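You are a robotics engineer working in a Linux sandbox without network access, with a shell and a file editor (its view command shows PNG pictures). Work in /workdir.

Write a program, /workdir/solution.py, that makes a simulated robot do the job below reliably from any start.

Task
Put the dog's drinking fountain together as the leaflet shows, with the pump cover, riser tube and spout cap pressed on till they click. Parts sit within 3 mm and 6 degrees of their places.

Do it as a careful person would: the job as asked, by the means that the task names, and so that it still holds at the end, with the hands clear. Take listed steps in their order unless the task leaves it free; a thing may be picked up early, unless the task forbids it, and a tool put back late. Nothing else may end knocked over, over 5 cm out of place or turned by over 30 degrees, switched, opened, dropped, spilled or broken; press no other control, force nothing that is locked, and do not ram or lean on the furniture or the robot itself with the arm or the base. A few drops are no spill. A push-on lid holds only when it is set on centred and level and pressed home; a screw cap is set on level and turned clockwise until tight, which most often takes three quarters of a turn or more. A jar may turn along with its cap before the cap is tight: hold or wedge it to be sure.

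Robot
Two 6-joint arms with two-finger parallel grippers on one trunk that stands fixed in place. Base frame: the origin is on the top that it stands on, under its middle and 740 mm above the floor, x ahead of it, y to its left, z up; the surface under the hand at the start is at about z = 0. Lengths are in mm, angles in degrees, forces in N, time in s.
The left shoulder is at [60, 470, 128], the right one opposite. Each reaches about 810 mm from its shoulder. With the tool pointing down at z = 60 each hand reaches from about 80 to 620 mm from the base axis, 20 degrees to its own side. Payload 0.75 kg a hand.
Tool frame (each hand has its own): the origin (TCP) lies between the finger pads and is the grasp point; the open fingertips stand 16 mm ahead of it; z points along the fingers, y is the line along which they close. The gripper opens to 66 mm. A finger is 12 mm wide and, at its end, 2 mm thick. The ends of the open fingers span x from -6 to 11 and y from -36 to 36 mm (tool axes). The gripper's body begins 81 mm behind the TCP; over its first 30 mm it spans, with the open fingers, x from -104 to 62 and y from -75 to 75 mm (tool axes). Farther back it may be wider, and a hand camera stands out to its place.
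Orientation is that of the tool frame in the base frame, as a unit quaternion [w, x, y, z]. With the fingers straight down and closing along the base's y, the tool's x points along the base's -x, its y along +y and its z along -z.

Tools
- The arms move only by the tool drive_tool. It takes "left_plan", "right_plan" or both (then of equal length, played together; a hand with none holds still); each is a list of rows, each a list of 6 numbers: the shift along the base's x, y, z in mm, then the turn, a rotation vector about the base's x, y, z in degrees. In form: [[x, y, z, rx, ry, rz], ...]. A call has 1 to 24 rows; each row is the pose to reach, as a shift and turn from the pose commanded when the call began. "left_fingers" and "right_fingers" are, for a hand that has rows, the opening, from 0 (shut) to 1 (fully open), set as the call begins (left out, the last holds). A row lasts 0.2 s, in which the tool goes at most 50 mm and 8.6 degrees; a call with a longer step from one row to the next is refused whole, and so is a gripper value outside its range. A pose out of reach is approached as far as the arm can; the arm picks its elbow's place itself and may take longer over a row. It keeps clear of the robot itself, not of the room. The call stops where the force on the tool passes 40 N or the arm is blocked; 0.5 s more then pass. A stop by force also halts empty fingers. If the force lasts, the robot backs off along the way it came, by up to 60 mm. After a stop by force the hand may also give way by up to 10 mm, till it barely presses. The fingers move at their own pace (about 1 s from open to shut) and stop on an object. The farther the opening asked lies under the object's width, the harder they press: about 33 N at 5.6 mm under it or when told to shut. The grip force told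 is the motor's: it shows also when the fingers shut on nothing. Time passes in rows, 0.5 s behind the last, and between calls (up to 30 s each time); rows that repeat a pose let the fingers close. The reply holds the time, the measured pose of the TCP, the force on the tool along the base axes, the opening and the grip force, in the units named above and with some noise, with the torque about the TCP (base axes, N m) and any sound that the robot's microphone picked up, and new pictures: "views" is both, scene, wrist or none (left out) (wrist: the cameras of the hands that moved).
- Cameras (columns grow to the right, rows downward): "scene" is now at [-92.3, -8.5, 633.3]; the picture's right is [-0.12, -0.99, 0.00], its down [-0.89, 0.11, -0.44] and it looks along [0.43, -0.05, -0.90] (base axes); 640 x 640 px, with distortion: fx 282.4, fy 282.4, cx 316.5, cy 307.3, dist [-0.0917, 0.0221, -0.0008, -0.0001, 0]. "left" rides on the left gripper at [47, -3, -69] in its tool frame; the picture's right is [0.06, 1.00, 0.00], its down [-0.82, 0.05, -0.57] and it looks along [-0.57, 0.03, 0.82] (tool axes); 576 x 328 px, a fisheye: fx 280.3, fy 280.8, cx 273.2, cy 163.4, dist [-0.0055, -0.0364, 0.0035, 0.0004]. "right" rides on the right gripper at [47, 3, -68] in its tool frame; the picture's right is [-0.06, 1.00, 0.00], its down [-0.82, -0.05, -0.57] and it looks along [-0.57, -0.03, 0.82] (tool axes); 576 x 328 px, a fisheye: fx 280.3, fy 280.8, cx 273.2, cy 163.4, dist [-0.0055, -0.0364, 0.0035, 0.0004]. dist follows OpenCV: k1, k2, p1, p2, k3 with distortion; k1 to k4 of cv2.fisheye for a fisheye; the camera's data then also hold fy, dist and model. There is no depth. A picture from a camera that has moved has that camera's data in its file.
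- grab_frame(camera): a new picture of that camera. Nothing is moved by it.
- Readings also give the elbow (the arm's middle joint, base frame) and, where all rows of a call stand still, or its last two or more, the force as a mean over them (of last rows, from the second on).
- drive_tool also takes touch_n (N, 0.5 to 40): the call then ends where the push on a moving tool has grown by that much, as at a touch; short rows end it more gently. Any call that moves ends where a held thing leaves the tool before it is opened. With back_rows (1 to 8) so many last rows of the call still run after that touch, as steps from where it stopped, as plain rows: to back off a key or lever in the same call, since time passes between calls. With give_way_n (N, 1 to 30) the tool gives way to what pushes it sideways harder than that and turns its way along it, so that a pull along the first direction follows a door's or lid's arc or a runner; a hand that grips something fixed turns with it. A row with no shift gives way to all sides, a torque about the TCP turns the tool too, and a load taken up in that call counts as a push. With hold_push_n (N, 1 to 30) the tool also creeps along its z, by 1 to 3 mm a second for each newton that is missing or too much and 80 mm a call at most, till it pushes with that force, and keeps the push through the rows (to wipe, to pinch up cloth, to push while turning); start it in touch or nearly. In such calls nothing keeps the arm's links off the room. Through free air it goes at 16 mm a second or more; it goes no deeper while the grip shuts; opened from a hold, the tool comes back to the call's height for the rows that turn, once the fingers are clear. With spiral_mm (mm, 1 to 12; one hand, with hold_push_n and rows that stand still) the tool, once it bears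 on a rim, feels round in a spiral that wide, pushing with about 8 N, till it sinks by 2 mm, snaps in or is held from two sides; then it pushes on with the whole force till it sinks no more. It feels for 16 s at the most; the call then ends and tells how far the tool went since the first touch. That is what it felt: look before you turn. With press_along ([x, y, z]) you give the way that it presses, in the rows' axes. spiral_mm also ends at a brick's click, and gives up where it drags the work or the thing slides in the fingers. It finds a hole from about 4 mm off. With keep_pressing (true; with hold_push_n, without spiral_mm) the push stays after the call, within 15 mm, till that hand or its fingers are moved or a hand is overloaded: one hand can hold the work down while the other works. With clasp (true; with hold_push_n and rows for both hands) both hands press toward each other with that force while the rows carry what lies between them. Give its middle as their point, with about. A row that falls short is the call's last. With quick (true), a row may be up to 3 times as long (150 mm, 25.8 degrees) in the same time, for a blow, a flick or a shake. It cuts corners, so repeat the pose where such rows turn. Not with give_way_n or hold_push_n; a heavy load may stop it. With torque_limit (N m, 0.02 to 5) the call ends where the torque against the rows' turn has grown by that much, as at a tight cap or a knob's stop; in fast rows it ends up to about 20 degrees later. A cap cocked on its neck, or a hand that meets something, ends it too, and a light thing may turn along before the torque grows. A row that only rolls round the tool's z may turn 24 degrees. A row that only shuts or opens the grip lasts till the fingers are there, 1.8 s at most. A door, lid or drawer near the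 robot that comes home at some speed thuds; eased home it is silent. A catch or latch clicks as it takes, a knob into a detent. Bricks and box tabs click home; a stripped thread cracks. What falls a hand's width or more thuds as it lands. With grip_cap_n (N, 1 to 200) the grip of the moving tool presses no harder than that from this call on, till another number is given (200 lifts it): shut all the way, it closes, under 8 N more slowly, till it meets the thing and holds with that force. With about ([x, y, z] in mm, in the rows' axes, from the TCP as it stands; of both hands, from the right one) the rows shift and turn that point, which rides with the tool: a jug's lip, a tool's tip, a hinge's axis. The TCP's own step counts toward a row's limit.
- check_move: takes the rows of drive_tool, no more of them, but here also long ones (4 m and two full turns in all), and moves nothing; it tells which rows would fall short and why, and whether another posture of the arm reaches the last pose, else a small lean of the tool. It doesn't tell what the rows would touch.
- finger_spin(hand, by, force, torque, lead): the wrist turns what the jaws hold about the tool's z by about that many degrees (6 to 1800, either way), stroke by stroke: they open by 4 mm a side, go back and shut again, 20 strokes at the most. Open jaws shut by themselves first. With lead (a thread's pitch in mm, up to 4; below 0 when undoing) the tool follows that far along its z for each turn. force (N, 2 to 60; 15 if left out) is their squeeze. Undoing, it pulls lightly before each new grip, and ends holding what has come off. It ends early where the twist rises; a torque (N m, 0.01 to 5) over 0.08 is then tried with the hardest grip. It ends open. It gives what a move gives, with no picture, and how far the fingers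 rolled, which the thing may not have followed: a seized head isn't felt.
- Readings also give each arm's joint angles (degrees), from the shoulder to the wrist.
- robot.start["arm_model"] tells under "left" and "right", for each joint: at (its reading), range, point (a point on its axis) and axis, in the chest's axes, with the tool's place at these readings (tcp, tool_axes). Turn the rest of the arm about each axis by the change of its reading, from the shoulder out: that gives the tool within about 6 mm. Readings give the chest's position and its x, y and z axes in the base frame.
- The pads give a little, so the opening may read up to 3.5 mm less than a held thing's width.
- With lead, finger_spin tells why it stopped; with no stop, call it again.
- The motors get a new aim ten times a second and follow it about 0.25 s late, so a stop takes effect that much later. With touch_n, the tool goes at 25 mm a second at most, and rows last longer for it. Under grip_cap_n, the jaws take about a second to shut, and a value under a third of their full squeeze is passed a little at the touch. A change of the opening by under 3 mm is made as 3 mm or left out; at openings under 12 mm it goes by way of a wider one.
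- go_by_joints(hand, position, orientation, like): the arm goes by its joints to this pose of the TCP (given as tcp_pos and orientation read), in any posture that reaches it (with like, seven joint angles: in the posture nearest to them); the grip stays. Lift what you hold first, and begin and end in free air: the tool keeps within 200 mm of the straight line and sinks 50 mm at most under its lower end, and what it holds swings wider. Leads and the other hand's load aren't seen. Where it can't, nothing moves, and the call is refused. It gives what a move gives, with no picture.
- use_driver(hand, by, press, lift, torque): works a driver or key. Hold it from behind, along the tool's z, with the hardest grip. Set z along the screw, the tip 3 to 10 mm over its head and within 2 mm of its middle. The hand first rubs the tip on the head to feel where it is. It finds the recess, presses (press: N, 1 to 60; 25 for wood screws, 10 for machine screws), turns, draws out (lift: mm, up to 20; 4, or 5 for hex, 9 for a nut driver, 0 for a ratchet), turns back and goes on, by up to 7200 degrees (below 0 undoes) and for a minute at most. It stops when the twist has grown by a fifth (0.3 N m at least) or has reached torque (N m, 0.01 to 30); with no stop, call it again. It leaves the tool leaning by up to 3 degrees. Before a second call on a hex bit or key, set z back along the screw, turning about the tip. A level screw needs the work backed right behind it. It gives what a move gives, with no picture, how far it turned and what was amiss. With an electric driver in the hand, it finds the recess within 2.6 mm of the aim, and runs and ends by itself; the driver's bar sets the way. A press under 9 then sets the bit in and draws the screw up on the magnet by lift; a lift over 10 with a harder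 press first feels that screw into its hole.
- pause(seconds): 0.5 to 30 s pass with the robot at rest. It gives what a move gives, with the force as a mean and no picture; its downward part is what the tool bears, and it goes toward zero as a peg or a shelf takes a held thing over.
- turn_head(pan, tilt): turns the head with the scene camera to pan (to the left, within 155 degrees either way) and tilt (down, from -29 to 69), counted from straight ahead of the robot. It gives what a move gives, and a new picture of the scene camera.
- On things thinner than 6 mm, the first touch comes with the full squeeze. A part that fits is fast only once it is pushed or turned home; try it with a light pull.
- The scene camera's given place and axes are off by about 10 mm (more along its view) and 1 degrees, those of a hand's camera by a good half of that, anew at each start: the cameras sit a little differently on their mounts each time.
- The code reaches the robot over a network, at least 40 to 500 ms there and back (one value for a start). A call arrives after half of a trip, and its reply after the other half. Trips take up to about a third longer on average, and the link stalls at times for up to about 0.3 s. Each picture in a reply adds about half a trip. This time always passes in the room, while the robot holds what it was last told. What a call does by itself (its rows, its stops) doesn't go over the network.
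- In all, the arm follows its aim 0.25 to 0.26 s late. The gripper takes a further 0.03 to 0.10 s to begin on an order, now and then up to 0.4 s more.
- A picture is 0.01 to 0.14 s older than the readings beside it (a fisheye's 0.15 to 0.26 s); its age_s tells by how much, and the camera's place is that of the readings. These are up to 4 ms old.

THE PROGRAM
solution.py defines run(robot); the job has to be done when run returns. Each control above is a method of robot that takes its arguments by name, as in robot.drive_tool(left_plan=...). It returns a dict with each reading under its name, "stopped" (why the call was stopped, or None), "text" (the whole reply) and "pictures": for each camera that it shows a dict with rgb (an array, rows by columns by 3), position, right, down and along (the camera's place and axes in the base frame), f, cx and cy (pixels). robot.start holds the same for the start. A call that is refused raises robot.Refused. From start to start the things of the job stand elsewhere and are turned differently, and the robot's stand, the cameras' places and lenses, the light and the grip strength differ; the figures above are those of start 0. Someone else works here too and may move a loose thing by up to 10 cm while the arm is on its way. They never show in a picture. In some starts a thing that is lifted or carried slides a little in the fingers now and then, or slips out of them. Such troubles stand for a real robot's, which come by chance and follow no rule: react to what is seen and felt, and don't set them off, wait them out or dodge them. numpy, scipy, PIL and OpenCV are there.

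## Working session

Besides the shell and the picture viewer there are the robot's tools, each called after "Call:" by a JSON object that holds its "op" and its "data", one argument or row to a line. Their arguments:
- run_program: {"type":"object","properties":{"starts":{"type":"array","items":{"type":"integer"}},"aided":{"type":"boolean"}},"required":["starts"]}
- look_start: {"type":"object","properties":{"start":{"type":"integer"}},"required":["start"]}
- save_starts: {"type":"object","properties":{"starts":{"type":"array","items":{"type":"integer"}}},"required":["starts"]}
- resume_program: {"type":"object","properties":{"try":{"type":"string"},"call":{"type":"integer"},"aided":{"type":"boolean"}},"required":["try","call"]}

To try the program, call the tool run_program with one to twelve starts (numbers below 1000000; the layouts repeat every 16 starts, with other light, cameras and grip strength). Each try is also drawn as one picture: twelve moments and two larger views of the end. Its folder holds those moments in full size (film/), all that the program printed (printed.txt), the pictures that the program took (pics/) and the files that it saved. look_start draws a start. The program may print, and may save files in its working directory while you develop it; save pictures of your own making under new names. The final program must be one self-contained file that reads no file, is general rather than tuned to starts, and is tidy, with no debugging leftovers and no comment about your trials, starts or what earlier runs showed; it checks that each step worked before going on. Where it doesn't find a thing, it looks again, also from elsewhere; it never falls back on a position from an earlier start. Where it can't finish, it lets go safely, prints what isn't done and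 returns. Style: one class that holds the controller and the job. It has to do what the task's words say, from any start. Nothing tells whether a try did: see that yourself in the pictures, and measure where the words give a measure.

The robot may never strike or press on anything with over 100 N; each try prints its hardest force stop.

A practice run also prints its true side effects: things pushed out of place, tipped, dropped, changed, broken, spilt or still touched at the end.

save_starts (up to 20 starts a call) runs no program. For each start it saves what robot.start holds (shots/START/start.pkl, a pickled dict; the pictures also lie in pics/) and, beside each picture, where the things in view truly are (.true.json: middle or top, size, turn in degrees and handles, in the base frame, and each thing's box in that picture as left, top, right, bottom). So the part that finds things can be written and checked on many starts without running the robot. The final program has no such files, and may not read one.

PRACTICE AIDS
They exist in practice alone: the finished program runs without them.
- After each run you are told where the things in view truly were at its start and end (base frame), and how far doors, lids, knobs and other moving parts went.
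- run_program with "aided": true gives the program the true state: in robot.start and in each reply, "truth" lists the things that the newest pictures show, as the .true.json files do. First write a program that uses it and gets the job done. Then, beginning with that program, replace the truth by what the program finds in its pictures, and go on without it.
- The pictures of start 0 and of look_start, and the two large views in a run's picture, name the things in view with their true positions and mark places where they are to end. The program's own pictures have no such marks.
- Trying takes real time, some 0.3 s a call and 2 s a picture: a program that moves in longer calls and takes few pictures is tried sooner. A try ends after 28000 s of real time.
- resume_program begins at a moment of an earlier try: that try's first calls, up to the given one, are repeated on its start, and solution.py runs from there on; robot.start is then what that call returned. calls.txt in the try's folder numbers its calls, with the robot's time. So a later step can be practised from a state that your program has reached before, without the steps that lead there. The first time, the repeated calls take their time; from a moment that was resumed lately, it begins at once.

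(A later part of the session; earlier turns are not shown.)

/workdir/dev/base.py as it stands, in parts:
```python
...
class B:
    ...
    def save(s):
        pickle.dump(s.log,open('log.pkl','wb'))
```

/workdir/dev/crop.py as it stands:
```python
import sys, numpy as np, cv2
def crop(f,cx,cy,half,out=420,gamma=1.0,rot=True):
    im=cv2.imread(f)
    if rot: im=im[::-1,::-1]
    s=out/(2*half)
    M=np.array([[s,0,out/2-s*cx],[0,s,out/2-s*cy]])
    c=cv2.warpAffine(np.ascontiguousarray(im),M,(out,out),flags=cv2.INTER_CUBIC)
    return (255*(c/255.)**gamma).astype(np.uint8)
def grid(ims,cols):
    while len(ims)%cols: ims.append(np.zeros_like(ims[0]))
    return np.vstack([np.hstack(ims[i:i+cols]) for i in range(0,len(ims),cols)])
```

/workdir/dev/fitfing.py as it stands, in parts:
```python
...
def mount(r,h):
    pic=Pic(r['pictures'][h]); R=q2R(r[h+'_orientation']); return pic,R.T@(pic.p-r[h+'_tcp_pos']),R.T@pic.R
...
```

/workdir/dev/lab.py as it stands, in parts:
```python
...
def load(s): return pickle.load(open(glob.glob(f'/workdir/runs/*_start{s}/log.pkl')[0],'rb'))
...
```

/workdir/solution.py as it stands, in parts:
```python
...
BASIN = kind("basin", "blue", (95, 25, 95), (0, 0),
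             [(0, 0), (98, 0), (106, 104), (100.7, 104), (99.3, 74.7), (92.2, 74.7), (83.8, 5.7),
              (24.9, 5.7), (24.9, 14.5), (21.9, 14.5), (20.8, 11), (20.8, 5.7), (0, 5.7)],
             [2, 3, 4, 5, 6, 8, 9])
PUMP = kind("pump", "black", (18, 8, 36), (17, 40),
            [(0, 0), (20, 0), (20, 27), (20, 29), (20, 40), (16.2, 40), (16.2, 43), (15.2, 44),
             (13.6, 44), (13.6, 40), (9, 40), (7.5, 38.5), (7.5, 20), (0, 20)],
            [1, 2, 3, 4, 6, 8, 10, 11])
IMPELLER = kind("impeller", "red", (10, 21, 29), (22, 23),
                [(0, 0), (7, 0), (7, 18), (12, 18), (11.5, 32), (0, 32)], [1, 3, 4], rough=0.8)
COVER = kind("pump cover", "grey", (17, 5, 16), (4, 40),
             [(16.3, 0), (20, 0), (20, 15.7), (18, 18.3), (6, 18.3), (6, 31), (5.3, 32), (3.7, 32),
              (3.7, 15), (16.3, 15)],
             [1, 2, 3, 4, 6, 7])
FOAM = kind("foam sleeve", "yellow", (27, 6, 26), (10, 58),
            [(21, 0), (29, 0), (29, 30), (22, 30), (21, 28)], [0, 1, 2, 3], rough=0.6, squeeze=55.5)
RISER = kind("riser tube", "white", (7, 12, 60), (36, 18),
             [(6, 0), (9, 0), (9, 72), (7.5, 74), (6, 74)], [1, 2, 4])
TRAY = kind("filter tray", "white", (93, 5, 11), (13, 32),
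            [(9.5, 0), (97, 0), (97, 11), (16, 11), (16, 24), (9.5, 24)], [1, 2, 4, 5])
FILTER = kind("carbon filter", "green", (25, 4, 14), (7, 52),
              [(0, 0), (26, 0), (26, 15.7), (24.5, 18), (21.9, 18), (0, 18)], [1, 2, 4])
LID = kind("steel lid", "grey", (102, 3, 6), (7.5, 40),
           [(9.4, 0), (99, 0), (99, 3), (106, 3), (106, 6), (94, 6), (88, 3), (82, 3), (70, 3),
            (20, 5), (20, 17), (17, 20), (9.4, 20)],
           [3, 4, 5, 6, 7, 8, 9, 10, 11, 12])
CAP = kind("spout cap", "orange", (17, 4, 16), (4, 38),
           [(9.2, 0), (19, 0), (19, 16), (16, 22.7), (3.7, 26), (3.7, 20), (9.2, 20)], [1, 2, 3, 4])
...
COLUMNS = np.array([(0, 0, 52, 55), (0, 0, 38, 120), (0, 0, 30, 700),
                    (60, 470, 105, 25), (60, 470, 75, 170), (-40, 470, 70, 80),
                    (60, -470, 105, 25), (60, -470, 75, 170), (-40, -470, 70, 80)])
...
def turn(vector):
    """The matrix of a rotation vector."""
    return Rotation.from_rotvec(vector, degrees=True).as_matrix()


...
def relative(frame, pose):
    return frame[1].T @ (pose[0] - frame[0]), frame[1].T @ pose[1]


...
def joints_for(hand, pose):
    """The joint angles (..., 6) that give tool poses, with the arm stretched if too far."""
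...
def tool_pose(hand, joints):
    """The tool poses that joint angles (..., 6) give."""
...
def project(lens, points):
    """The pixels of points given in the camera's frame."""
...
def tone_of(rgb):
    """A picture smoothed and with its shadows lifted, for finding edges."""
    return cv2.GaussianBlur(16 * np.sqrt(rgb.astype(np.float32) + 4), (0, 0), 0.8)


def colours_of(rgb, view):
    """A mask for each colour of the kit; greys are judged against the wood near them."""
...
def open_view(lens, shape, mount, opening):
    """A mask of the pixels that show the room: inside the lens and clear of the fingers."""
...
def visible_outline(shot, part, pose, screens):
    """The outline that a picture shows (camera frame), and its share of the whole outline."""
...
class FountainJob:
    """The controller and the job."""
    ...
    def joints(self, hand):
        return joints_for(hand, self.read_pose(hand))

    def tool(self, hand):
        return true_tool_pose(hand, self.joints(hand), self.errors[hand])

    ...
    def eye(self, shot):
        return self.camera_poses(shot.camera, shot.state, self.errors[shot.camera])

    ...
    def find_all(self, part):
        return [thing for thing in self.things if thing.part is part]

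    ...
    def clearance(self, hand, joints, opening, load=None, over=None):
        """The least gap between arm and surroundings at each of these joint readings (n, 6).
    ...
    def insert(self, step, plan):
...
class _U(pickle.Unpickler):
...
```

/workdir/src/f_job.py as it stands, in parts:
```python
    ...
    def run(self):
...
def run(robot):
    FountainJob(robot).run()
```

View /workdir/runs/013_start0/film.png

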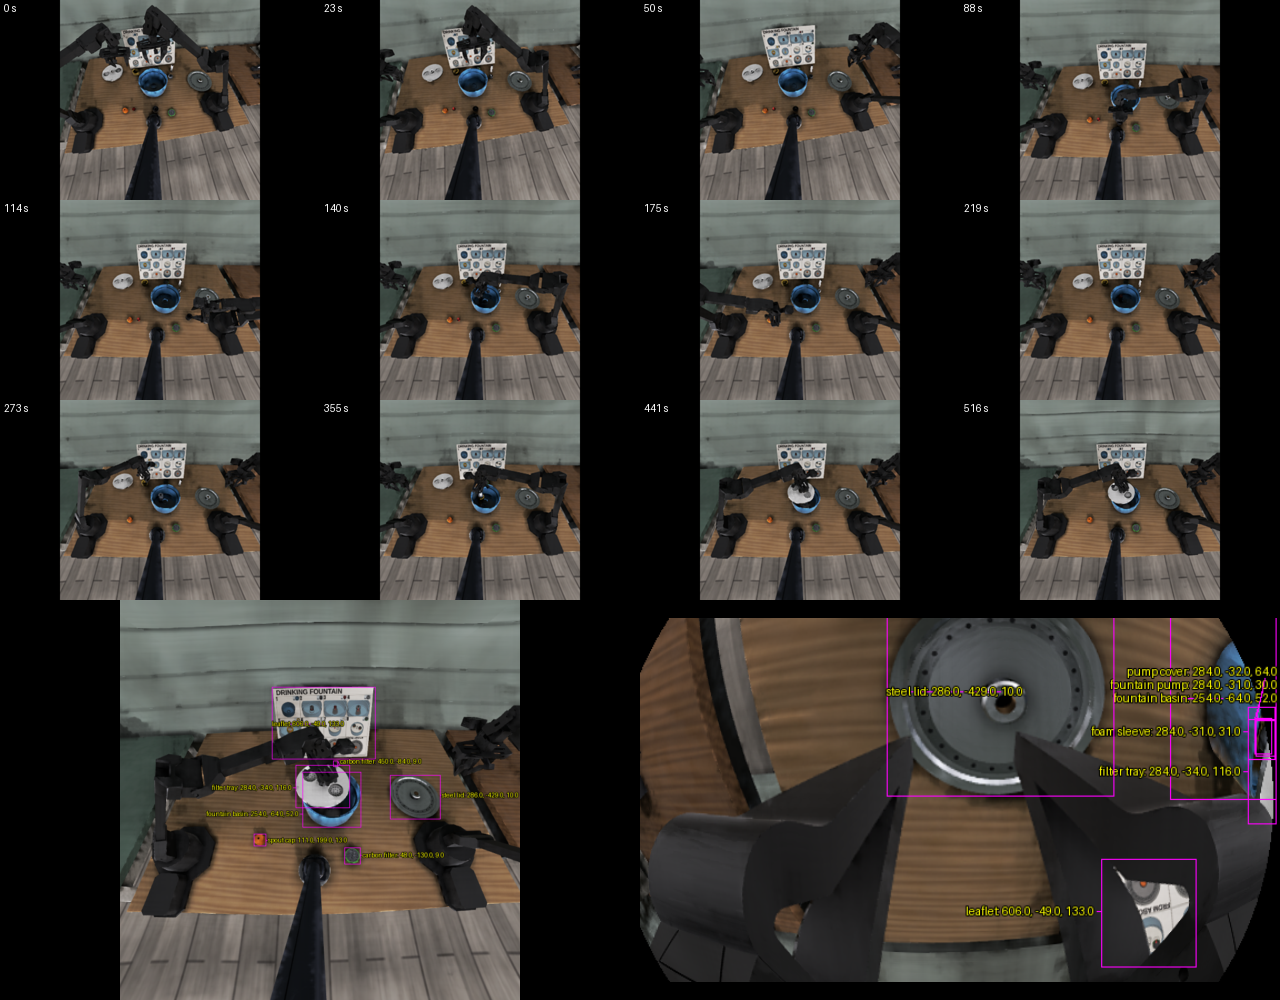

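```bash
cd /workdir; cat dev/lab.py | head -60; cat > dev/moves.py <<'E'
"""When did things truly move, by the truth lists of an aided run."""
import pickle, sys, numpy as np
np.set_printoptions(suppress=True, precision=1, linewidth=220)
def moves(run, names=None, lo=0, hi=10**6, thr=2.5):
    start, calls = pickle.load(open(f"/workdir/runs/{run}/log.pkl", "rb"))
    last = {}
    for i, r in enumerate([start] + [c[2] for c in calls]):
        for n in {t["name"] for t in r.get("truth") or []}:
            now = [np.r_[t["centre"][:2], t["foot_top_z"][0], t["tilt"], t["yaw"]] for t in r["truth"] if t["name"] == n]
            for p in now:
                if n in last and (names is None or any(k in n for k in names)) and lo <= i <= hi:
                    q = min(last[n][1], key=lambda q: np.linalg.norm(q[:3] - p[:3]))
                    if np.linalg.norm(q[:3] - p[:3]) > thr or abs((p[4] - q[4] + 180) % 360 - 180) > 3: print(i, f"(last seen {last[n][0]})", r.get("time_s"), n, q, "->", p)
            if len(now) >= len(last.get(n, (0, []))[1]): last[n] = (i, now)
if __name__ == "__main__":
    moves(sys.argv[1], sys.argv[2].split(",") if len(sys.argv) > 2 else None, *map(int, sys.argv[3:5]))
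E
python3 dev/moves.py 013_start0 basin; python3 dev/moves.py 013_start0 "fountain pump" 0 60; python3 dev/moves.py 013_start6 impeller; python3 dev/moves.py 013_start13 tray 316 500
python3 - <<'E'
import pickle, numpy as np
start, calls = pickle.load(open("/workdir/runs/013_start0/log.pkl", "rb"))
for i in range(30, 50):
    n, kw, r = calls[i-1]
    print(i, n, r["time_s"], r.get("right_tcp_pos"), r.get("right_force"), len(kw.get("right_plan", [])), kw.get("views"), [ (t["centre"], t["yaw"]) for t in r.get("truth") or [] if "basin" in t["name"]])
w = pickle.load(open("/workdir/runs/013_start13/wall.pkl", "rb")); print(sum(w), len(w))
E
```

```text
import sys,glob,pickle,json,time; sys.path.insert(0,'/workdir/dev')
import numpy as np
np.set_printoptions(suppress=True,precision=2,linewidth=200)
from crop import grid
for f in ('a_kit','b_kin','c_vision'): exec(open(f'/workdir/src/{f}.py').read())
KN={'fountain basin':BASIN,'fountain pump':PUMP,'pump impeller':IMPELLER,'pump cover':COVER,'foam sleeve':FOAM,'riser tube':RISER,'filter tray':TRAY,'carbon filter':FILTER,'steel lid':LID,'spout cap':CAP}
def q2R(q): return Rotation.from_quat([q[1],q[2],q[3],q[0]]).as_matrix()
def load(s): return pickle.load(open(glob.glob(f'/workdir/runs/*_start{s}/log.pkl')[0],'rb'))
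def truth_of(L):
    T={}
    for t,r in L:
        for x in r.get('truth') or []: T[(x['name'],round(x['centre'][0]),round(x['centre'][1]))]=x
    return [(KN[n],np.array([x['centre'][0],x['centre'][1],0.])) for (n,_,_),x in T.items() if n in KN],[x for x in T.values() if x['name']=='leaflet']
def given(d):
    U,_,V=np.linalg.svd(np.c_[d['right'],d['down'],d['along']]); return np.array(d['position'],float),U@V
def dots(im,uv,col,s=1,off=(0,0),r=8):
    for u in uv: cv2.circle(im,(int(round((u[0]-off[0]+.5)*s*8-4)),int(round((u[1]-off[1]+.5)*s*8-4))),r,col,-1,cv2.LINE_AA,3)
def bgr(rgb,g=.7): return (255*(rgb[...,::-1]/255.)**g).astype(np.uint8)
def plot(series,title='',size=(260,220),line=True):
    w,h=size; im=np.full((h,w,3),255,np.uint8); X=np.concatenate([s[0] for s in series]); Y=np.concatenate([s[1] for s in series])
    f=lambda x,y:np.c_[8+(np.array(x)-X.min())/(np.ptp(X)+1e-9)*(w-16),h-8-(np.array(y)-Y.min())/(np.ptp(Y)+1e-9)*(h-36)]
    cv2.polylines(im,[f([X.min(),X.max()],[0,0]).clip(-5,999).astype(int)],False,(200,200,200))
    for (x,y),c in zip(series,((200,0,0),(0,0,220),(0,150,0),(0,0,0))):
        if line: cv2.polylines(im,[f(x,y).round().astype(int)],False,c,1,cv2.LINE_AA)
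        dots(im,f(x,y),c,r=10)
    cv2.putText(im,f'{title} y {Y.min():.2f}..{Y.max():.2f}',(3,11),0,.38,(0,0,0)); cv2.putText(im,f'x {X.min():.2f}..{X.max():.2f}',(3,24),0,.38,(0,0,0)); cv2.rectangle(im,(0,0),(w-1,h-1),(0,0,0)); return im
def jac(h,q):
    p,R=tool_pose(h,q); return np.array([np.r_[(tool_pose(h,q+1e-3*e)[0]-p)/1000,np.radians(turn_between(R,tool_pose(h,q+1e-3*e)[1]))]/np.radians(1e-3) for e in np.eye(6)]).T
33 (last seen 32) 80.5 fountain basin [284. -31.   0.   0. -93.] -> [ 260.  -58.   -1.    2. -122.]
34 (last seen 33) 81.4 fountain basin [ 260.  -58.   -1.    2. -122.] -> [ 254.  -63.   -1.    1. -112.]
41 (last seen 40) 89.6 fountain pump [ 84. -19.   0.   0. -88.] -> [ 80. -19.  14.   1. -88.]
43 (last seen 42) 94.1 fountain pump [ 80. -19.  14.   1. -88.] -> [ 82. -13. 180.   0. -88.]
44 (last seen 43) 96.9 fountain pump [ 82. -13. 180.   0. -88.] -> [  82. -140.  226.   10. -124.]
45 (last seen 44) 101.1 fountain pump [  82. -140.  226.   10. -124.] -> [ 116. -229.  182.    1.  175.]
47 (last seen 46) 104.3 fountain pump [ 117. -231.  181.    1.  173.] -> [ 117. -233.   24.    1.  173.]
49 (last seen 48) 105.9 fountain pump [ 117. -233.   24.    1.  173.] -> [ 118. -233.   18.    1.  173.]
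50 (last seen 49) 106.8 fountain pump [ 118. -233.   18.    1.  173.] -> [ 118. -232.   14.    1.  173.]
51 (last seen 50) 107.6 fountain pump [ 118. -232.   14.    1.  173.] -> [ 118. -233.    9.    1.  173.]
52 (last seen 51) 108.4 fountain pump [ 118. -233.    9.    1.  173.] -> [ 118. -232.    5.    1.  173.]
53 (last seen 52) 109.2 fountain pump [ 118. -232.    5.    1.  173.] -> [ 118. -233.    1.    1.  173.]
54 (last seen 53) 110.0 fountain pump [ 118. -233.    1.    1.  173.] -> [ 118. -230.    0.    0.  173.]
64 (last seen 63) 118.3 pump impeller [435.  21.   0.   0. -97.] -> [432.  87.  -1. 122. 112.]
65 (last seen 64) 119.1 pump impeller [432.  87.  -1. 122. 112.] -> [428. 115.   0. 180. 105.]
358 (last seen 357) 530.1 filter tray [335. -41.  75.   0.  51.] -> [336. -40.  75.   0.  45.]
30 turn_head 53.1 [246.6, -468.5, 220.6] [4.7, -0.5, 5.4] 0 None [([284.0, -31.0, 52.0], -93.0)]
31 drive_tool 71.3 [245.7, -468.8, 219.4] [1.7, 0.0, 0.4] 2 None [([284.0, -31.0, 52.0], -93.0)]
32 drive_tool 76.7 [279.8, -219.0, 182.2] [-6.5, -5.6, -1.8] 18 None [([284.0, -31.0, 52.0], -93.0)]
33 drive_tool 80.5 [86.0, -20.5, 96.5] [-1.8, -3.9, 3.1] 16 None [([260.0, -58.0, 55.0], -122.0)]
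34 drive_tool 81.4 [87.2, -21.0, 72.5] [0.8, 1.7, 4.9] 2 None [([254.0, -63.0, 54.0], -112.0)]
35 drive_tool 82.2 [87.2, -21.0, 72.3] [-0.1, 1.3, 3.6] 1 wrist [([255.0, -64.0, 52.0], -112.0)]
36 drive_tool 83.5 [87.7, -18.8, 54.4] [1.8, 0.1, 6.1] 3 None [([255.0, -64.0, 52.0], -112.0)]
37 drive_tool 84.3 [87.9, -19.8, 49.0] [2.5, 3.7, 10.5] 1 None [([255.0, -64.0, 52.0], -112.0)]
38 drive_tool 85.1 [88.2, -18.2, 48.8] [3.8, 0.5, 16.9] 1 None [([255.0, -64.0, 52.0], -112.0)]
39 drive_tool 85.9 [88.2, -18.1, 48.8] [3.9, 1.6, 16.7] 1 wrist [([255.0, -64.0, 52.0], -112.0)]
40 drive_tool 88.0 [88.0, -17.9, 49.0] [-0.5, -8.1, 15.8] 5 None [([254.0, -64.0, 52.0], -112.0)]
41 drive_tool 89.6 [85.0, -17.1, 62.6] [0.5, 1.3, -8.0] 5 None [([254.0, -64.0, 52.0], -112.0)]
42 drive_tool 90.4 [85.0, -17.0, 62.9] [-0.2, 1.3, -6.1] 1 wrist [([254.0, -64.0, 52.0], -112.0)]
43 drive_tool 94.1 [87.1, -11.1, 228.8] [-3.6, -13.9, -6.7] 9 None [([254.0, -64.0, 52.0], -112.0)]
44 drive_tool 96.9 [83.9, -137.6, 280.9] [2.5, 9.2, 4.5] 11 None [([254.0, -64.0, 52.0], -112.0)]
45 drive_tool 101.1 [114.5, -232.3, 234.5] [-0.2, 5.0, 4.5] 18 None [([254.0, -64.0, 52.0], -112.0)]
46 drive_tool 102.1 [115.4, -234.2, 233.1] [-0.1, 5.1, 3.2] 2 None [([254.0, -64.0, 52.0], -112.0)]
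47 drive_tool 104.3 [113.3, -234.9, 75.6] [-0.3, -0.5, 3.7] 8 None [([254.0, -64.0, 52.0], -112.0)]
48 drive_tool 105.0 [113.2, -235.1, 75.5] [-0.5, 0.1, 4.8] 1 wrist [([254.0, -64.0, 52.0], -112.0)]
49 drive_tool 105.9 [114.0, -234.9, 70.2] [-1.2, 0.3, 3.8] 1 None [([254.0, -64.0, 52.0], -112.0)]
3428.507339477539 543
```

```bash
cd /workdir; ls runs/013_start0 runs/013_start0/pics runs/013_start0/film | head -80; python3 - <<'E'
import pickle, numpy as np
start, calls = pickle.load(open("/workdir/runs/013_start6/log.pkl", "rb"))
for i in range(57, 68):
    n, kw, r = calls[i-1]
    print(i, n, r["time_s"], r.get("left_tcp_pos"), r.get("left_force"), len(kw.get("left_plan", [])), kw.get("views"), [ (t["centre"], t["tilt"]) for t in r.get("truth") or [] if "impel" in t["name"]])
E
```

```text
runs/013_start0:
calls.txt
film
film.png
log.pkl
mylog.txt
pics
printed.txt
solution.py
state_137.pkl
state_174.pkl
state_217.pkl
state_261.pkl
state_30.pkl
state_95.pkl
steps.pkl
wall.pkl

runs/013_start0/film:
00_0s.png
01_23s.png
02_50s.png
03_88s.png
04_114s.png
05_140s.png
06_175s.png
07_219s.png
08_273s.png
09_355s.png
10_441s.png
11_516s.png

runs/013_start0/pics:
000_left.json
000_left.png
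000_right.json
000_right.png
000_scene.json
000_scene.png
002_left.json
002_left.png
005_left.json
005_left.png
007_left.json
007_left.png
010_left.json
010_left.png
014_left.json
014_left.png
017_left.json
017_left.png
022_right.json
022_right.png
024_right.json
024_right.png
027_right.json
027_right.png
029_right.json
029_right.png
033_right.json
033_right.png
036_right.json
036_right.png
038_scene.json
038_scene.png
045_right.json
045_right.png
050_right.json
050_right.png
054_right.json
054_right.png
062_right.json
062_right.png
074_right.json
074_right.png
078_right.json
078_right.png
086_right.json
086_right.png
093_right.json
57 drive_tool 103.3 [246.8, 470.1, 219.6] [1.3, 0.4, 0.7] 0 wrist [([435.0, 21.0, 16.0], 0)]
58 drive_tool 106.2 [246.8, 470.1, 219.7] [-0.3, 0.2, -1.4] 2 None [([435.0, 21.0, 16.0], 0)]
59 drive_tool 107.6 [246.8, 470.1, 219.7] [0.2, 0.4, -1.1] 0 None [([435.0, 21.0, 16.0], 0)]
60 drive_tool 111.2 [246.8, 470.1, 219.7] [-0.4, -0.3, -1.0] 0 None [([435.0, 21.0, 16.0], 0)]
61 drive_tool 112.2 [246.7, 470.1, 219.8] [0.5, 0.2, -0.4] 0 None [([435.0, 21.0, 16.0], 0)]
62 drive_tool 116.5 [439.5, 31.0, 87.3] [-13.8, 14.1, -1.9] 18 None [([435.0, 21.0, 16.0], 0)]
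63 drive_tool 117.3 [439.7, 30.8, 87.5] [-12.0, 14.8, -2.0] 1 None [([435.0, 21.0, 16.0], 0)]
64 drive_tool 118.3 [443.2, 33.0, 72.9] [5.6, -5.9, 3.8] 2 None [([432.0, 87.0, 19.0], 122)]
65 drive_tool 119.1 [443.2, 33.0, 72.7] [5.1, -4.4, 3.5] 1 wrist [([428.0, 115.0, 16.0], 180)]
66 drive_tool 120.0 [443.1, 33.1, 72.5] [3.5, -4.8, 2.5] 1 wrist [([428.0, 115.0, 16.0], 180)]
67 drive_tool 121.3 [443.3, 33.2, 86.2] [-14.5, 15.7, -3.1] 3 None [([428.0, 115.0, 16.0], 180)]
```

```bash
cd /workdir; cat dev/mont.py; cat dev/fake.py; ls dev
```

```text
import sys,glob
from PIL import Image, ImageDraw
def mont(files,out,cols=3,scale=1,rot=0):
    ims=[Image.open(f).convert('RGB').rotate(rot) for f in files]
    w=max(i.width for i in ims);h=max(i.height for i in ims)
    w=int(w*scale);h=int(h*scale)
    M=Image.new('RGB',(w*cols,h*((len(ims)+cols-1)//cols)))
    for k,(i,f) in enumerate(zip(ims,files)):
        i=i.resize((int(i.width*scale),int(i.height*scale)),Image.LANCZOS)
        ImageDraw.Draw(i).text((3,3),f.split('/')[-1],fill=(255,255,0))
        M.paste(i,(w*(k%cols),h*(k//cols)))
    M.save(out)
if __name__=='__main__':
    mont(sys.argv[5:],sys.argv[1],int(sys.argv[2]),float(sys.argv[3]),int(sys.argv[4]))
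"""Smoke test: play a resume state against a kinematic stand-in with still pictures."""
import sys,os,pickle,numpy as np
os.chdir('/tmp'); sys.path.insert(0,'/workdir'); import solution as S
from scipy.spatial.transform import Rotation
st,C=pickle.load(open('/workdir/runs/012_start8/log.pkl','rb'))
class R:
    class Refused(Exception): pass
    def __init__(s,n):
        s.start=st; s.r=dict(st)
        for c in C[:n]: s.r.update(c[2])
        s.pics={}
        for c in C[:n+12]: s.pics.update(c[2].get('pictures') or {})
    def drive_tool(s,views=None,**k):
        for h in S.HANDS:
            if h+'_plan' in k:
                row=np.array(k[h+'_plan'][-1]); w,x,y,z=s.r[h+'_orientation']
                s.r[h+'_tcp_pos']=list(s.r[h+'_tcp_pos']+row[:3]); x,y,z,w=(Rotation.from_rotvec(row[3:],degrees=True)*Rotation.from_quat([x,y,z,w])).as_quat(); s.r[h+'_orientation']=[w,x,y,z]
                if h+'_fingers' in k: s.r[h+'_opening']=66*k[h+'_fingers']
                s.r[h+'_force']=[0,0,8]
        return dict(s.r,stopped=None,pictures=s.pics,heard=None)
    def turn_head(s,**k): return dict(s.r,pictures=s.pics)
S._RESUME=('012_start8',30); S.FountainJob.observe=lambda *a:True; S.FountainJob.measure_load=lambda *a:True
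S.run(R(30))
an1.py
an2.py
an3.py
an4.py
an5.py
an6.py
base.py
build.sh
cmdlog.py
crop.py
e1.py
e2.py
e3.py
e4.py
e5.py
e6.py
fake.py
fitfing.py
fitlid.py
fitprof.py
kin.py
lab.py
mont.py
moves.py
prof0.py
t1.py
t11.py
t2.py
t3.py
t4.py
t5.py
t6.py
t7.py
t8.py
t9.py
vis.py
```

```bash
cd /workdir; ls runs/013_start6/pics | grep png | tr '\n' ' '; python3 dev/mont.py /tmp/m.png 2 1.3 180 runs/013_start0/pics/045_right.png runs/013_start0/pics/050_right.png $(ls runs/013_start6/pics/*_left.png | sed -n 8,9p); python3 -c "
from PIL import Image
a=Image.open('/workdir/runs/013_start0/film/03_88s.png'); print(a.size); a.resize((900,900*a.height//a.width),Image.LANCZOS).save('/tmp/f.png')"
```

```text
000_left.png 000_right.png 000_scene.png 002_left.png 005_left.png 007_left.png 010_left.png 014_left.png 017_left.png 021_right.png 023_right.png 026_right.png 028_right.png 032_right.png 035_right.png 037_scene.png 042_right.png 049_right.png 057_right.png 062_right.png 071_right.png 082_left.png 083_left.png 089_scene.png 094_left.png 095_left.png 100_scene.png 105_left.png 106_left.png 111_scene.png 115_left.png 117_left.png 121_scene.png 125_left.png 126_left.png 131_scene.png (640, 400)
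```

View /tmp/m.png

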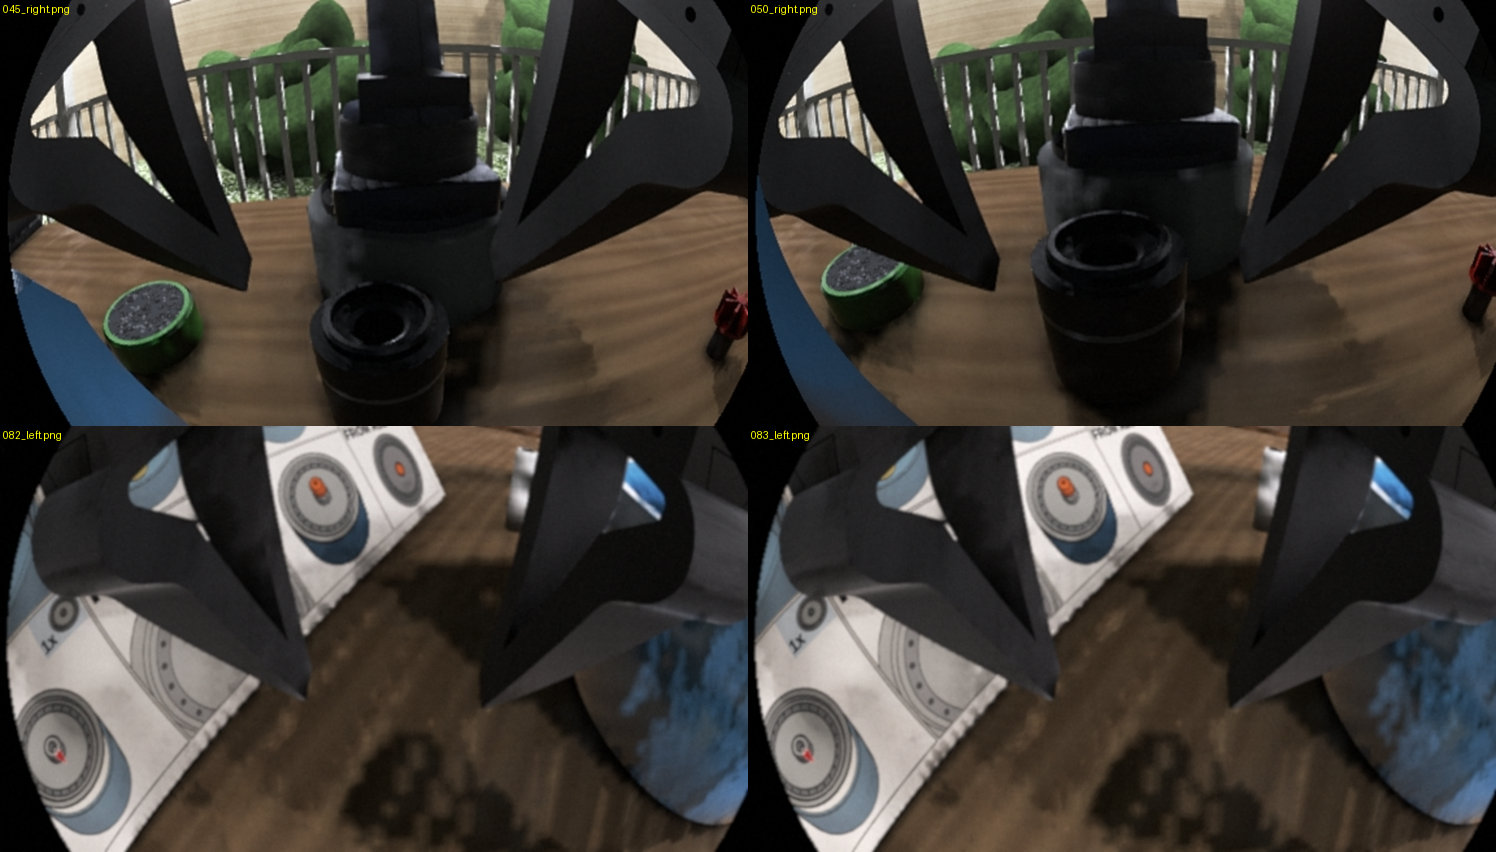

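View /tmp/f.png

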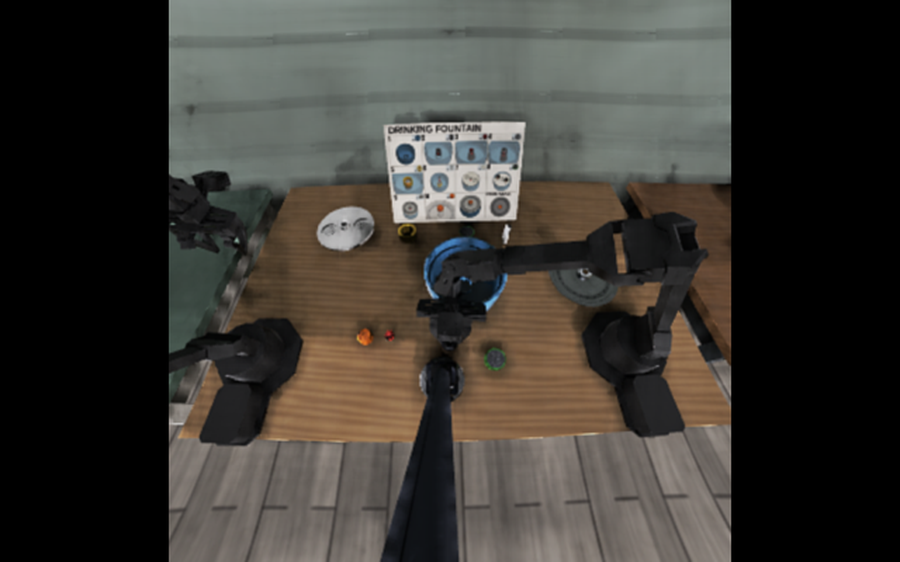

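```bash
cd /workdir; cat > dev/st.py <<'E'
"""Helpers: load a run's log and states with the current solution's code."""
import sys, os, pickle, glob, numpy as np
os.chdir('/tmp'); sys.path.insert(0, '/workdir'); sys.path.insert(0, '/workdir/dev')
import solution as S
from solution import *
def log(run): return pickle.load(open(f'/workdir/runs/{run}/log.pkl', 'rb'))
def state(run, n):
    job = FountainJob.__new__(FountainJob); job.__dict__.update(S._U(open(f'/workdir/runs/{run}/state_{n}.pkl', 'rb')).load()); job.note = lambda *a: None
    return job
def states(run): return sorted(int(f.split('_')[-1][:-4]) for f in glob.glob(f'/workdir/runs/{run}/state_*.pkl'))
def at(job, L, n):
    job.readings = dict(L[0])
    for c in L[1][:n]: job.readings.update(c[2])
    return L[1][n - 1][2]
def true(L, n, name):
    for c in L[1][:n][::-1]:
        t = [np.r_[t['centre'][:2], t['foot_top_z'][0], t['tilt'], t['yaw']] for t in c[2].get('truth') or [] if name in t['name']]
        if t: return t
E
cat > /tmp/a.py <<'E'
import sys; sys.path.insert(0,'/workdir/dev')
from st import *
L = log('013_start0'); job = state('013_start0', 30); h='right'
basin = job.find_all(BASIN)[0]; print(basin.position, [t.position for t in job.find_all(PUMP)])
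job.things = [basin]; S.COLUMNS = S.COLUMNS[:0]; job.leaflet=None
cmd = tool_pose(h, job.command[h])
for n in range(31, 40):
    kw = L[1][n-1][1]; rows = np.array(kw[h+'_plan'])
    poses = cmd[0] + rows[:, :3], turn(rows[:, 3:]) @ cmd[1]
    print(n, job.clearance(h, joints_for(h, poses), 64))
    if n in (32,33): print(poses[0].T)
    cmd = poses[0][-1], poses[1][-1]
p0 = basin.position.copy()
for n in range(33, 41):
    at(job, L, n); basin.position = p0 + np.r_[true(L, n, 'basin')[0][:2] - [284, -31], 0]
    print(n, job.clearance(h, job.joints(h)[None], 64), job.tool(h)[0])
L = log('013_start6'); job = state('013_start6', 57); h='left'
for n in range(62, 66):
    at(job, L, n); print(n, job.tool(h)[0], [t.position for t in job.find_all(IMPELLER)])
E
python3 /tmp/a.py; cat runs/013_start6/printed.txt | head
```

```text
[285.9 -26.4   0. ] [array([ 84.5, -16.6,   0. ])]
31 [314.9 314.9]
32 [306.  295.6 282.5 274.7 266.7 257.6 248.3 237.9 227.4 215.9 204.3 191.9 179.4 166.4 153.4 132.9 112.5  92.7]
[[ 254.8  262.2  270.4  274.8  278.9  283.1  286.8  290.3  293.1  295.5  297.   297.7  297.5  296.3  293.9  290.4  285.8  280. ]
 [-459.9 -448.3 -433.3 -424.1 -414.6 -403.5 -392.  -379.1 -365.8 -351.  -336.  -319.8 -303.4 -286.1 -268.7 -250.9 -233.1 -215.4]
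 [ 219.7  219.4  218.7  218.2  217.5  216.6  215.5  214.1  212.6  210.7  208.5  206.   203.2  200.1  196.7  193.   188.9  184.6]]
33 [74.2 58.5 46.9 39.  35.6 36.2 35.9 31.2 21.1 11.   4.8 19.1 31.5 21.5 17.2 17.2]
[[ 273.1  265.1  256.   246.2  235.3  224.1  212.   200.   187.3  175.2  162.5  138.8  117.4   99.2   84.8   84.8]
 [-197.8 -180.7 -163.9 -148.  -132.5 -118.2 -104.4  -92.1  -80.3  -70.   -60.3  -44.3  -32.   -23.   -16.7  -16.7]
 [ 180.   175.2  170.1  165.   159.6  154.3  148.7  143.4  137.8  132.7  127.4  117.6  109.   101.7   96.    96. ]]
34 [9.8 9.8]
35 [9.8]
36 [11.1 12.4 12.4]
37 [9.2]
38 [2.2]
39 [2.2]
33 [14.9] [ 89.9 -18.1  99. ]
34 [0.1] [ 91.2 -18.3  74.9]
35 [-0.9] [ 91.2 -18.3  74.7]
36 [-1.9] [ 91.8 -15.9  56.8]
37 [-2.6] [ 92.  -16.8  51.3]
38 [-2.5] [ 92.3 -15.2  51.1]
39 [-2.5] [ 92.3 -15.   51.1]
40 [-3.3] [ 92.1 -14.8  51.3]
62 [440.4  16.2  91.5] [array([441.1,  16.5,  -0. ])]
63 [440.6  16.1  91.7] [array([441.1,  16.5,  -0. ])]
64 [444.4  18.3  77.4] [array([441.1,  16.5,  -0. ])]
65 [444.4  18.3  77.2] [array([441.1,  16.5,  -0. ])]
n), step.depth + 30))
                             ~~~~~~~~~~~~~~~~~^^^^^^^^^^^^^^^^^^^^^^^^^^^^^^^^
  File "solution.py", line 1186, in holding_pose
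    position, rotation = self.load[hand].pose
                         ^^^^^^^^^^^^^^^^^^^^
AttributeError: 'NoneType' object has no attribute 'pose'
```

```bash
cd /workdir; sed -n 286,307p src/c_vision.py; sed -n 1,8p src/d_map.py; python3 - <<'E'
import pickle, glob, numpy as np, collections
np.set_printoptions(suppress=True, precision=2, linewidth=200)
D = collections.defaultdict(list)
for r in (0,3,6,13):
    for s in pickle.load(open(f'/workdir/runs/013_start{r}/steps.pkl','rb')):
        if s[1]=='observe' and not (r==0 and s[2]=='basin'): D[s[2],s[3]].append((r,s[0],s[4]))
for k,v in sorted(D.items()):
    ok=np.array([[x[2][0],x[2][1],x[2][3],np.hypot(*x[2][2][:2]),x[2][2][2]] for x in v if x[2]])
    print(k,len(v),'ok',len(ok), end=' ')
    if len(ok): print('sup',np.percentile(ok[:,0],[0,50]),'share',np.percentile(ok[:,1],[0,50]),'col',np.percentile(ok[:,2],[0,50]),'xy',np.percentile(ok[:,3],[50,100]),'z',np.percentile(ok[:,4],[0,50,100]))
    else: print()
print([(x[0],x[1]) for x in D['basin',False] if not x[2]])
E
```

```text
        moves = [np.broadcast_to(axis, points.shape) for axis in np.eye(3)]
        moves += [np.radians(np.cross(pose[1][:, i], points - pose[0])) for i in (0, 1)]
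        slopes = ((project(shot.lens, points + 0.01 * np.array(moves)) - pixels) * normals).sum(2).T * 100
        change, pull = np.zeros(5), trust @ pose_change(pose, guess)
        for scale in (reach / 2, reach / 3, reach / 4):
            miss = offset - slopes @ change
            weight = 2 * np.minimum(strength / 12, 1) ** 2 / (1 + (miss / scale) ** 2)
            normal, push = (slopes.T * weight) @ slopes, (slopes.T * weight) @ offset
            change = np.linalg.solve(normal + trust, push + pull)
        pose = changed(pose, change)
    distance = np.linalg.norm(pose[0])
    pixel, ray = distance / shot.lens["f"], unit(pose[0])
    bias = np.diag([(0.3 * pixel) ** 2 + (part.rough / 3) ** 2] * 3
                   + [0.15 ** 2 + (15 * (pixel + 2 * part.rough) / part.radius) ** 2] * 2)
    bias[:3, :3] += np.outer(ray, ray) * (distance * (part.rough + 0.3 * pixel) / part.radius) ** 2
    normal = normal + 1e-4 * np.eye(5)
    root = np.linalg.inv(np.linalg.cholesky(np.linalg.inv(normal) + bias))
    support = np.mean((np.abs(offset - slopes @ change) < 1) & (strength > 4))
    return SimpleNamespace(pose=pose, support=support, share=share, root=root,
                           offset=np.linalg.solve(normal, push) - change)


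# ------------------------------------------------------------------------------ the job

CELL = 4.0
TABLE = np.stack(np.meshgrid(np.arange(-120, 780, CELL), np.arange(-720, 720, CELL), indexing="ij"), -1)
# Where the right hand looks at the table from: x, y, z, yaw, tilt.  The left hand mirrors it.
SURVEY = [(300, -300, 230, 60, 10), (430, -270, 230, 90, 0), (330, -240, 200, 100, -10),
          (140, -250, 220, 80, 0), (200, -300, 230, -10, 0), (260, -420, 230, 10, 0)]
PARKING = (250, -470, 220, 0, 0)
('basin', False) 42 ok 14 sup [0.59 0.73] share [0.32 0.38] col [0.84 0.99] xy [0.41 1.22] z [-2.09 -0.51  0.15]
('carbon filter', False) 11 ok 11 sup [0.77 0.88] share [0.51 1.  ] col [0.28 0.38] xy [0.47 2.03] z [-0.39  0.13  1.82]
('carbon filter', True) 14 ok 5 sup [0.53 0.82] share [0.46 0.81] col [0.29 0.5 ] xy [2.17 4.05] z [-1.99  0.34  0.8 ]
('filter tray', False) 6 ok 6 sup [0.95 0.96] share [0.57 0.6 ] col [0.88 0.92] xy [0.45 0.96] z [-0.25  0.07  0.74]
('filter tray', True) 10 ok 4 sup [0.76 0.78] share [0.4  0.51] col [0.24 0.39] xy [0.79 1.61] z [-0.15  0.3   0.72]
('foam sleeve', False) 6 ok 6 sup [0.8  0.86] share [0.95 0.99] col [0.62 0.71] xy [0.28 0.68] z [-0.34  0.47  0.63]
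('foam sleeve', True) 21 ok 6 sup [0.81 0.86] share [0.43 0.63] col [0.63 0.84] xy [0.58 2.43] z [-0.75  0.26  0.73]
('impeller', False) 17 ok 12 sup [0.5  0.61] share [1. 1.] col [0.88 0.93] xy [1.01 2.3 ] z [-3.14 -0.26  1.74]
('impeller', True) 27 ok 3 sup [0.52 0.59] share [0.35 0.68] col [0.84 1.  ] xy [3.03 5.82] z [-4.65  2.67  6.11]
('pump', False) 11 ok 11 sup [0.67 0.81] share [0.68 1.  ] col [0.64 0.81] xy [0.92 1.37] z [-2.86 -0.53  1.53]
('pump', True) 31 ok 8 sup [0.52 0.73] share [0.07 0.7 ] col [0.   0.82] xy [1.01 2.55] z [-1.02  0.25  0.85]
('pump cover', False) 6 ok 6 sup [0.77 0.79] share [1. 1.] col [0.88 0.92] xy [0.61 1.36] z [-0.81 -0.03  0.63]
('pump cover', True) 24 ok 8 sup [0.7 0.8] share [0.3  0.79] col [0.   0.89] xy [1.13 3.17] z [-0.87  1.94  2.62]
('riser tube', False) 6 ok 6 sup [0.83 0.9 ] share [1. 1.] col [0.59 0.8 ] xy [0.55 1.5 ] z [1.05 1.78 2.99]
('riser tube', True) 18 ok 5 sup [0.69 0.9 ] share [0.57 1.  ] col [0.44 0.79] xy [1.3  1.83] z [-0.89  3.41  3.6 ]
('spout cap', False) 10 ok 10 sup [0.78 0.81] share [1. 1.] col [0.89 0.97] xy [0.6 1.1] z [0.3  1.53 1.84]
('spout cap', True) 2 ok 2 sup [0.78 0.81] share [1. 1.] col [0.81 0.89] xy [0.96 1.08] z [0.65 1.1  1.56]
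('steel lid', False) 4 ok 4 sup [0.68 0.7 ] share [0.47 0.54] col [1. 1.] xy [0.47 1.14] z [-0.32  0.11  0.36]
('steel lid', True) 4 ok 4 sup [0.68 0.72] share [0.31 0.46] col [0.97 0.99] xy [0.75 1.06] z [-0.1   0.52  1.29]
[(3, 48), (3, 62), (3, 290), (3, 318), (3, 344), (3, 360), (3, 381), (3, 398), (3, 419), (3, 441), (3, 495), (3, 513), (6, 49), (6, 57), (13, 50), (13, 116), (13, 133), (13, 252), (13, 295), (13, 320), (13, 341), (13, 360), (13, 414), (13, 428), (13, 448), (13, 468), (13, 520), (13, 541)]
```

```bash
cd /workdir; cat > dev/replay.py <<'E'
"""Replay a run with its own solution.py; dump every picture with the map of that moment."""
import sys, os, pickle, importlib.util, numpy as np
run = sys.argv[1]; os.makedirs(f'/tmp/rp/{run}', exist_ok=True); os.chdir(f'/tmp/rp/{run}')
spec = importlib.util.spec_from_file_location('sol', f'/workdir/runs/{run}/solution.py'); S = importlib.util.module_from_spec(spec); spec.loader.exec_module(S)
start, calls = pickle.load(open(f'/workdir/runs/{run}/log.pkl', 'rb'))
class R:
    class Refused(Exception): pass
    def __init__(s): s.start, s.n = start, 0
    def __getattr__(s, name):
        def call(**kw):
            s.n += 1; return calls[s.n - 1][2]
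        return call
robot, out = R(), []
old = S.FountainJob.shot
def shot(self, camera, reply):
    s = old(self, camera, reply); load = self.load.get(camera)
    out.append(dict(n=robot.n, camera=camera, lens=s.lens, opening=s.opening, mount=self.mount.get(camera), eye=self.eye(s),
                    things=[(t.part.name, t.position.copy(), t.seated, getattr(t, 'rotation', np.eye(3))) for t in self.things], load=load and (load.part.name, load.pose, load.gripped),
                    truth=dict(S._NOW), leaflet=self.leaflet))
    return s
S.FountainJob.shot = shot
S.run(robot)
pickle.dump(out, open(f'/workdir/runs/{run}/shots.pkl', 'wb')); print(run, len(out), robot.n, len(calls))
E
nproc; for r in 013_start0 013_start3 013_start6 013_start13 012_start8; do python3 dev/replay.py $r 2>&1 | tail -1 & done; wait
cat > dev/sh.py <<'E'
"""Dumped shots with the current vision code."""
import sys, pickle; sys.path.insert(0, '/workdir/dev')
import numpy as np
np.set_printoptions(suppress=True, precision=2, linewidth=200)
from crop import grid
for f in ('a_kit', 'b_kin', 'c_vision'): exec(open(f'/workdir/src/{f}.py').read())
PARTS = {p.name: p for p in (BASIN, PUMP, IMPELLER, COVER, FOAM, RISER, TRAY, FILTER, LID, CAP)}
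def shots(run):
    for d in pickle.load(open(f'/workdir/runs/{run}/shots.pkl', 'rb')):
        s = SimpleNamespace(**d); s.rgb = s.lens['rgb']; s.run = run; yield s
def prep(s):
    s.tone = tone_of(s.rgb); s.open = open_view(s.lens, s.rgb.shape, s.mount, s.opening); s.colours = colours_of(s.rgb, s.open); return s
def screens_of(s, skip=None, load=True):
    out = [(PARTS[t[0]], relative(s.eye, (t[1], t[3]))) for t in s.things if t is not skip]
    if s.load and load: out.append((PARTS[s.load[0]], relative(s.mount, s.load[1])))
    return out
def overlay(s, items, scale=2, box=None, label='', g=.6):
    im = cv2.resize((255 * (s.rgb[..., ::-1] / 255.) ** g).astype(np.uint8), None, fx=scale, fy=scale, interpolation=cv2.INTER_CUBIC)
    for pts, col in items:
        for u in project(s.lens, pts): cv2.circle(im, (int((u[0] + .5) * scale * 8 - 4), int((u[1] + .5) * scale * 8 - 4)), 7, col, -1, cv2.LINE_AA, 3)
    if box is not None:
        (u, v), r = box; im = cv2.getRectSubPix(im, (int(2 * r * scale), int(2 * r * scale)), (float(u * scale), float(v * scale)))
    im = np.ascontiguousarray(im[::-1, ::-1]) if s.camera != 'scene' else im
    cv2.putText(im, f'{s.run[-7:]} {s.n} {label}', (3, 12), 0, .42, (0, 255, 255)); return im
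def tile(ims, cols, out='/tmp/m.png'):
    h, w = max(i.shape[0] for i in ims), max(i.shape[1] for i in ims); M = np.zeros((h * -(-len(ims) // cols), w * cols, 3), np.uint8)
    for k, i in enumerate(ims): M[h * (k // cols):h * (k // cols) + i.shape[0], w * (k % cols):w * (k % cols) + i.shape[1]] = i
    cv2.imwrite(out, M)
E
cat > /tmp/a.py <<'E'
import sys; sys.path.insert(0,'/workdir/dev')
from sh import *
ims=[]
for s in shots('013_start3'):
    if s.n in (48,62,116,134,268,344):
        prep(s); b=[t for t in s.things if t[0]=='basin'][0]
        pts,_,share=visible_outline(s,BASIN,relative(s.eye,(b[1],b[3])),screens_of(s,b))
        ims.append(overlay(s,[(pts,(0,255,0))],1.3,label=f'{share:.2f} {len(pts)}'))
tile(ims,2)
E
python3 /tmp/a.py
```

```text
2
013_start0 53 396 396
013_start6 35 107 107
013_start3 75 515 515
012_start8 85 682 682
013_start13 80 543 543
```

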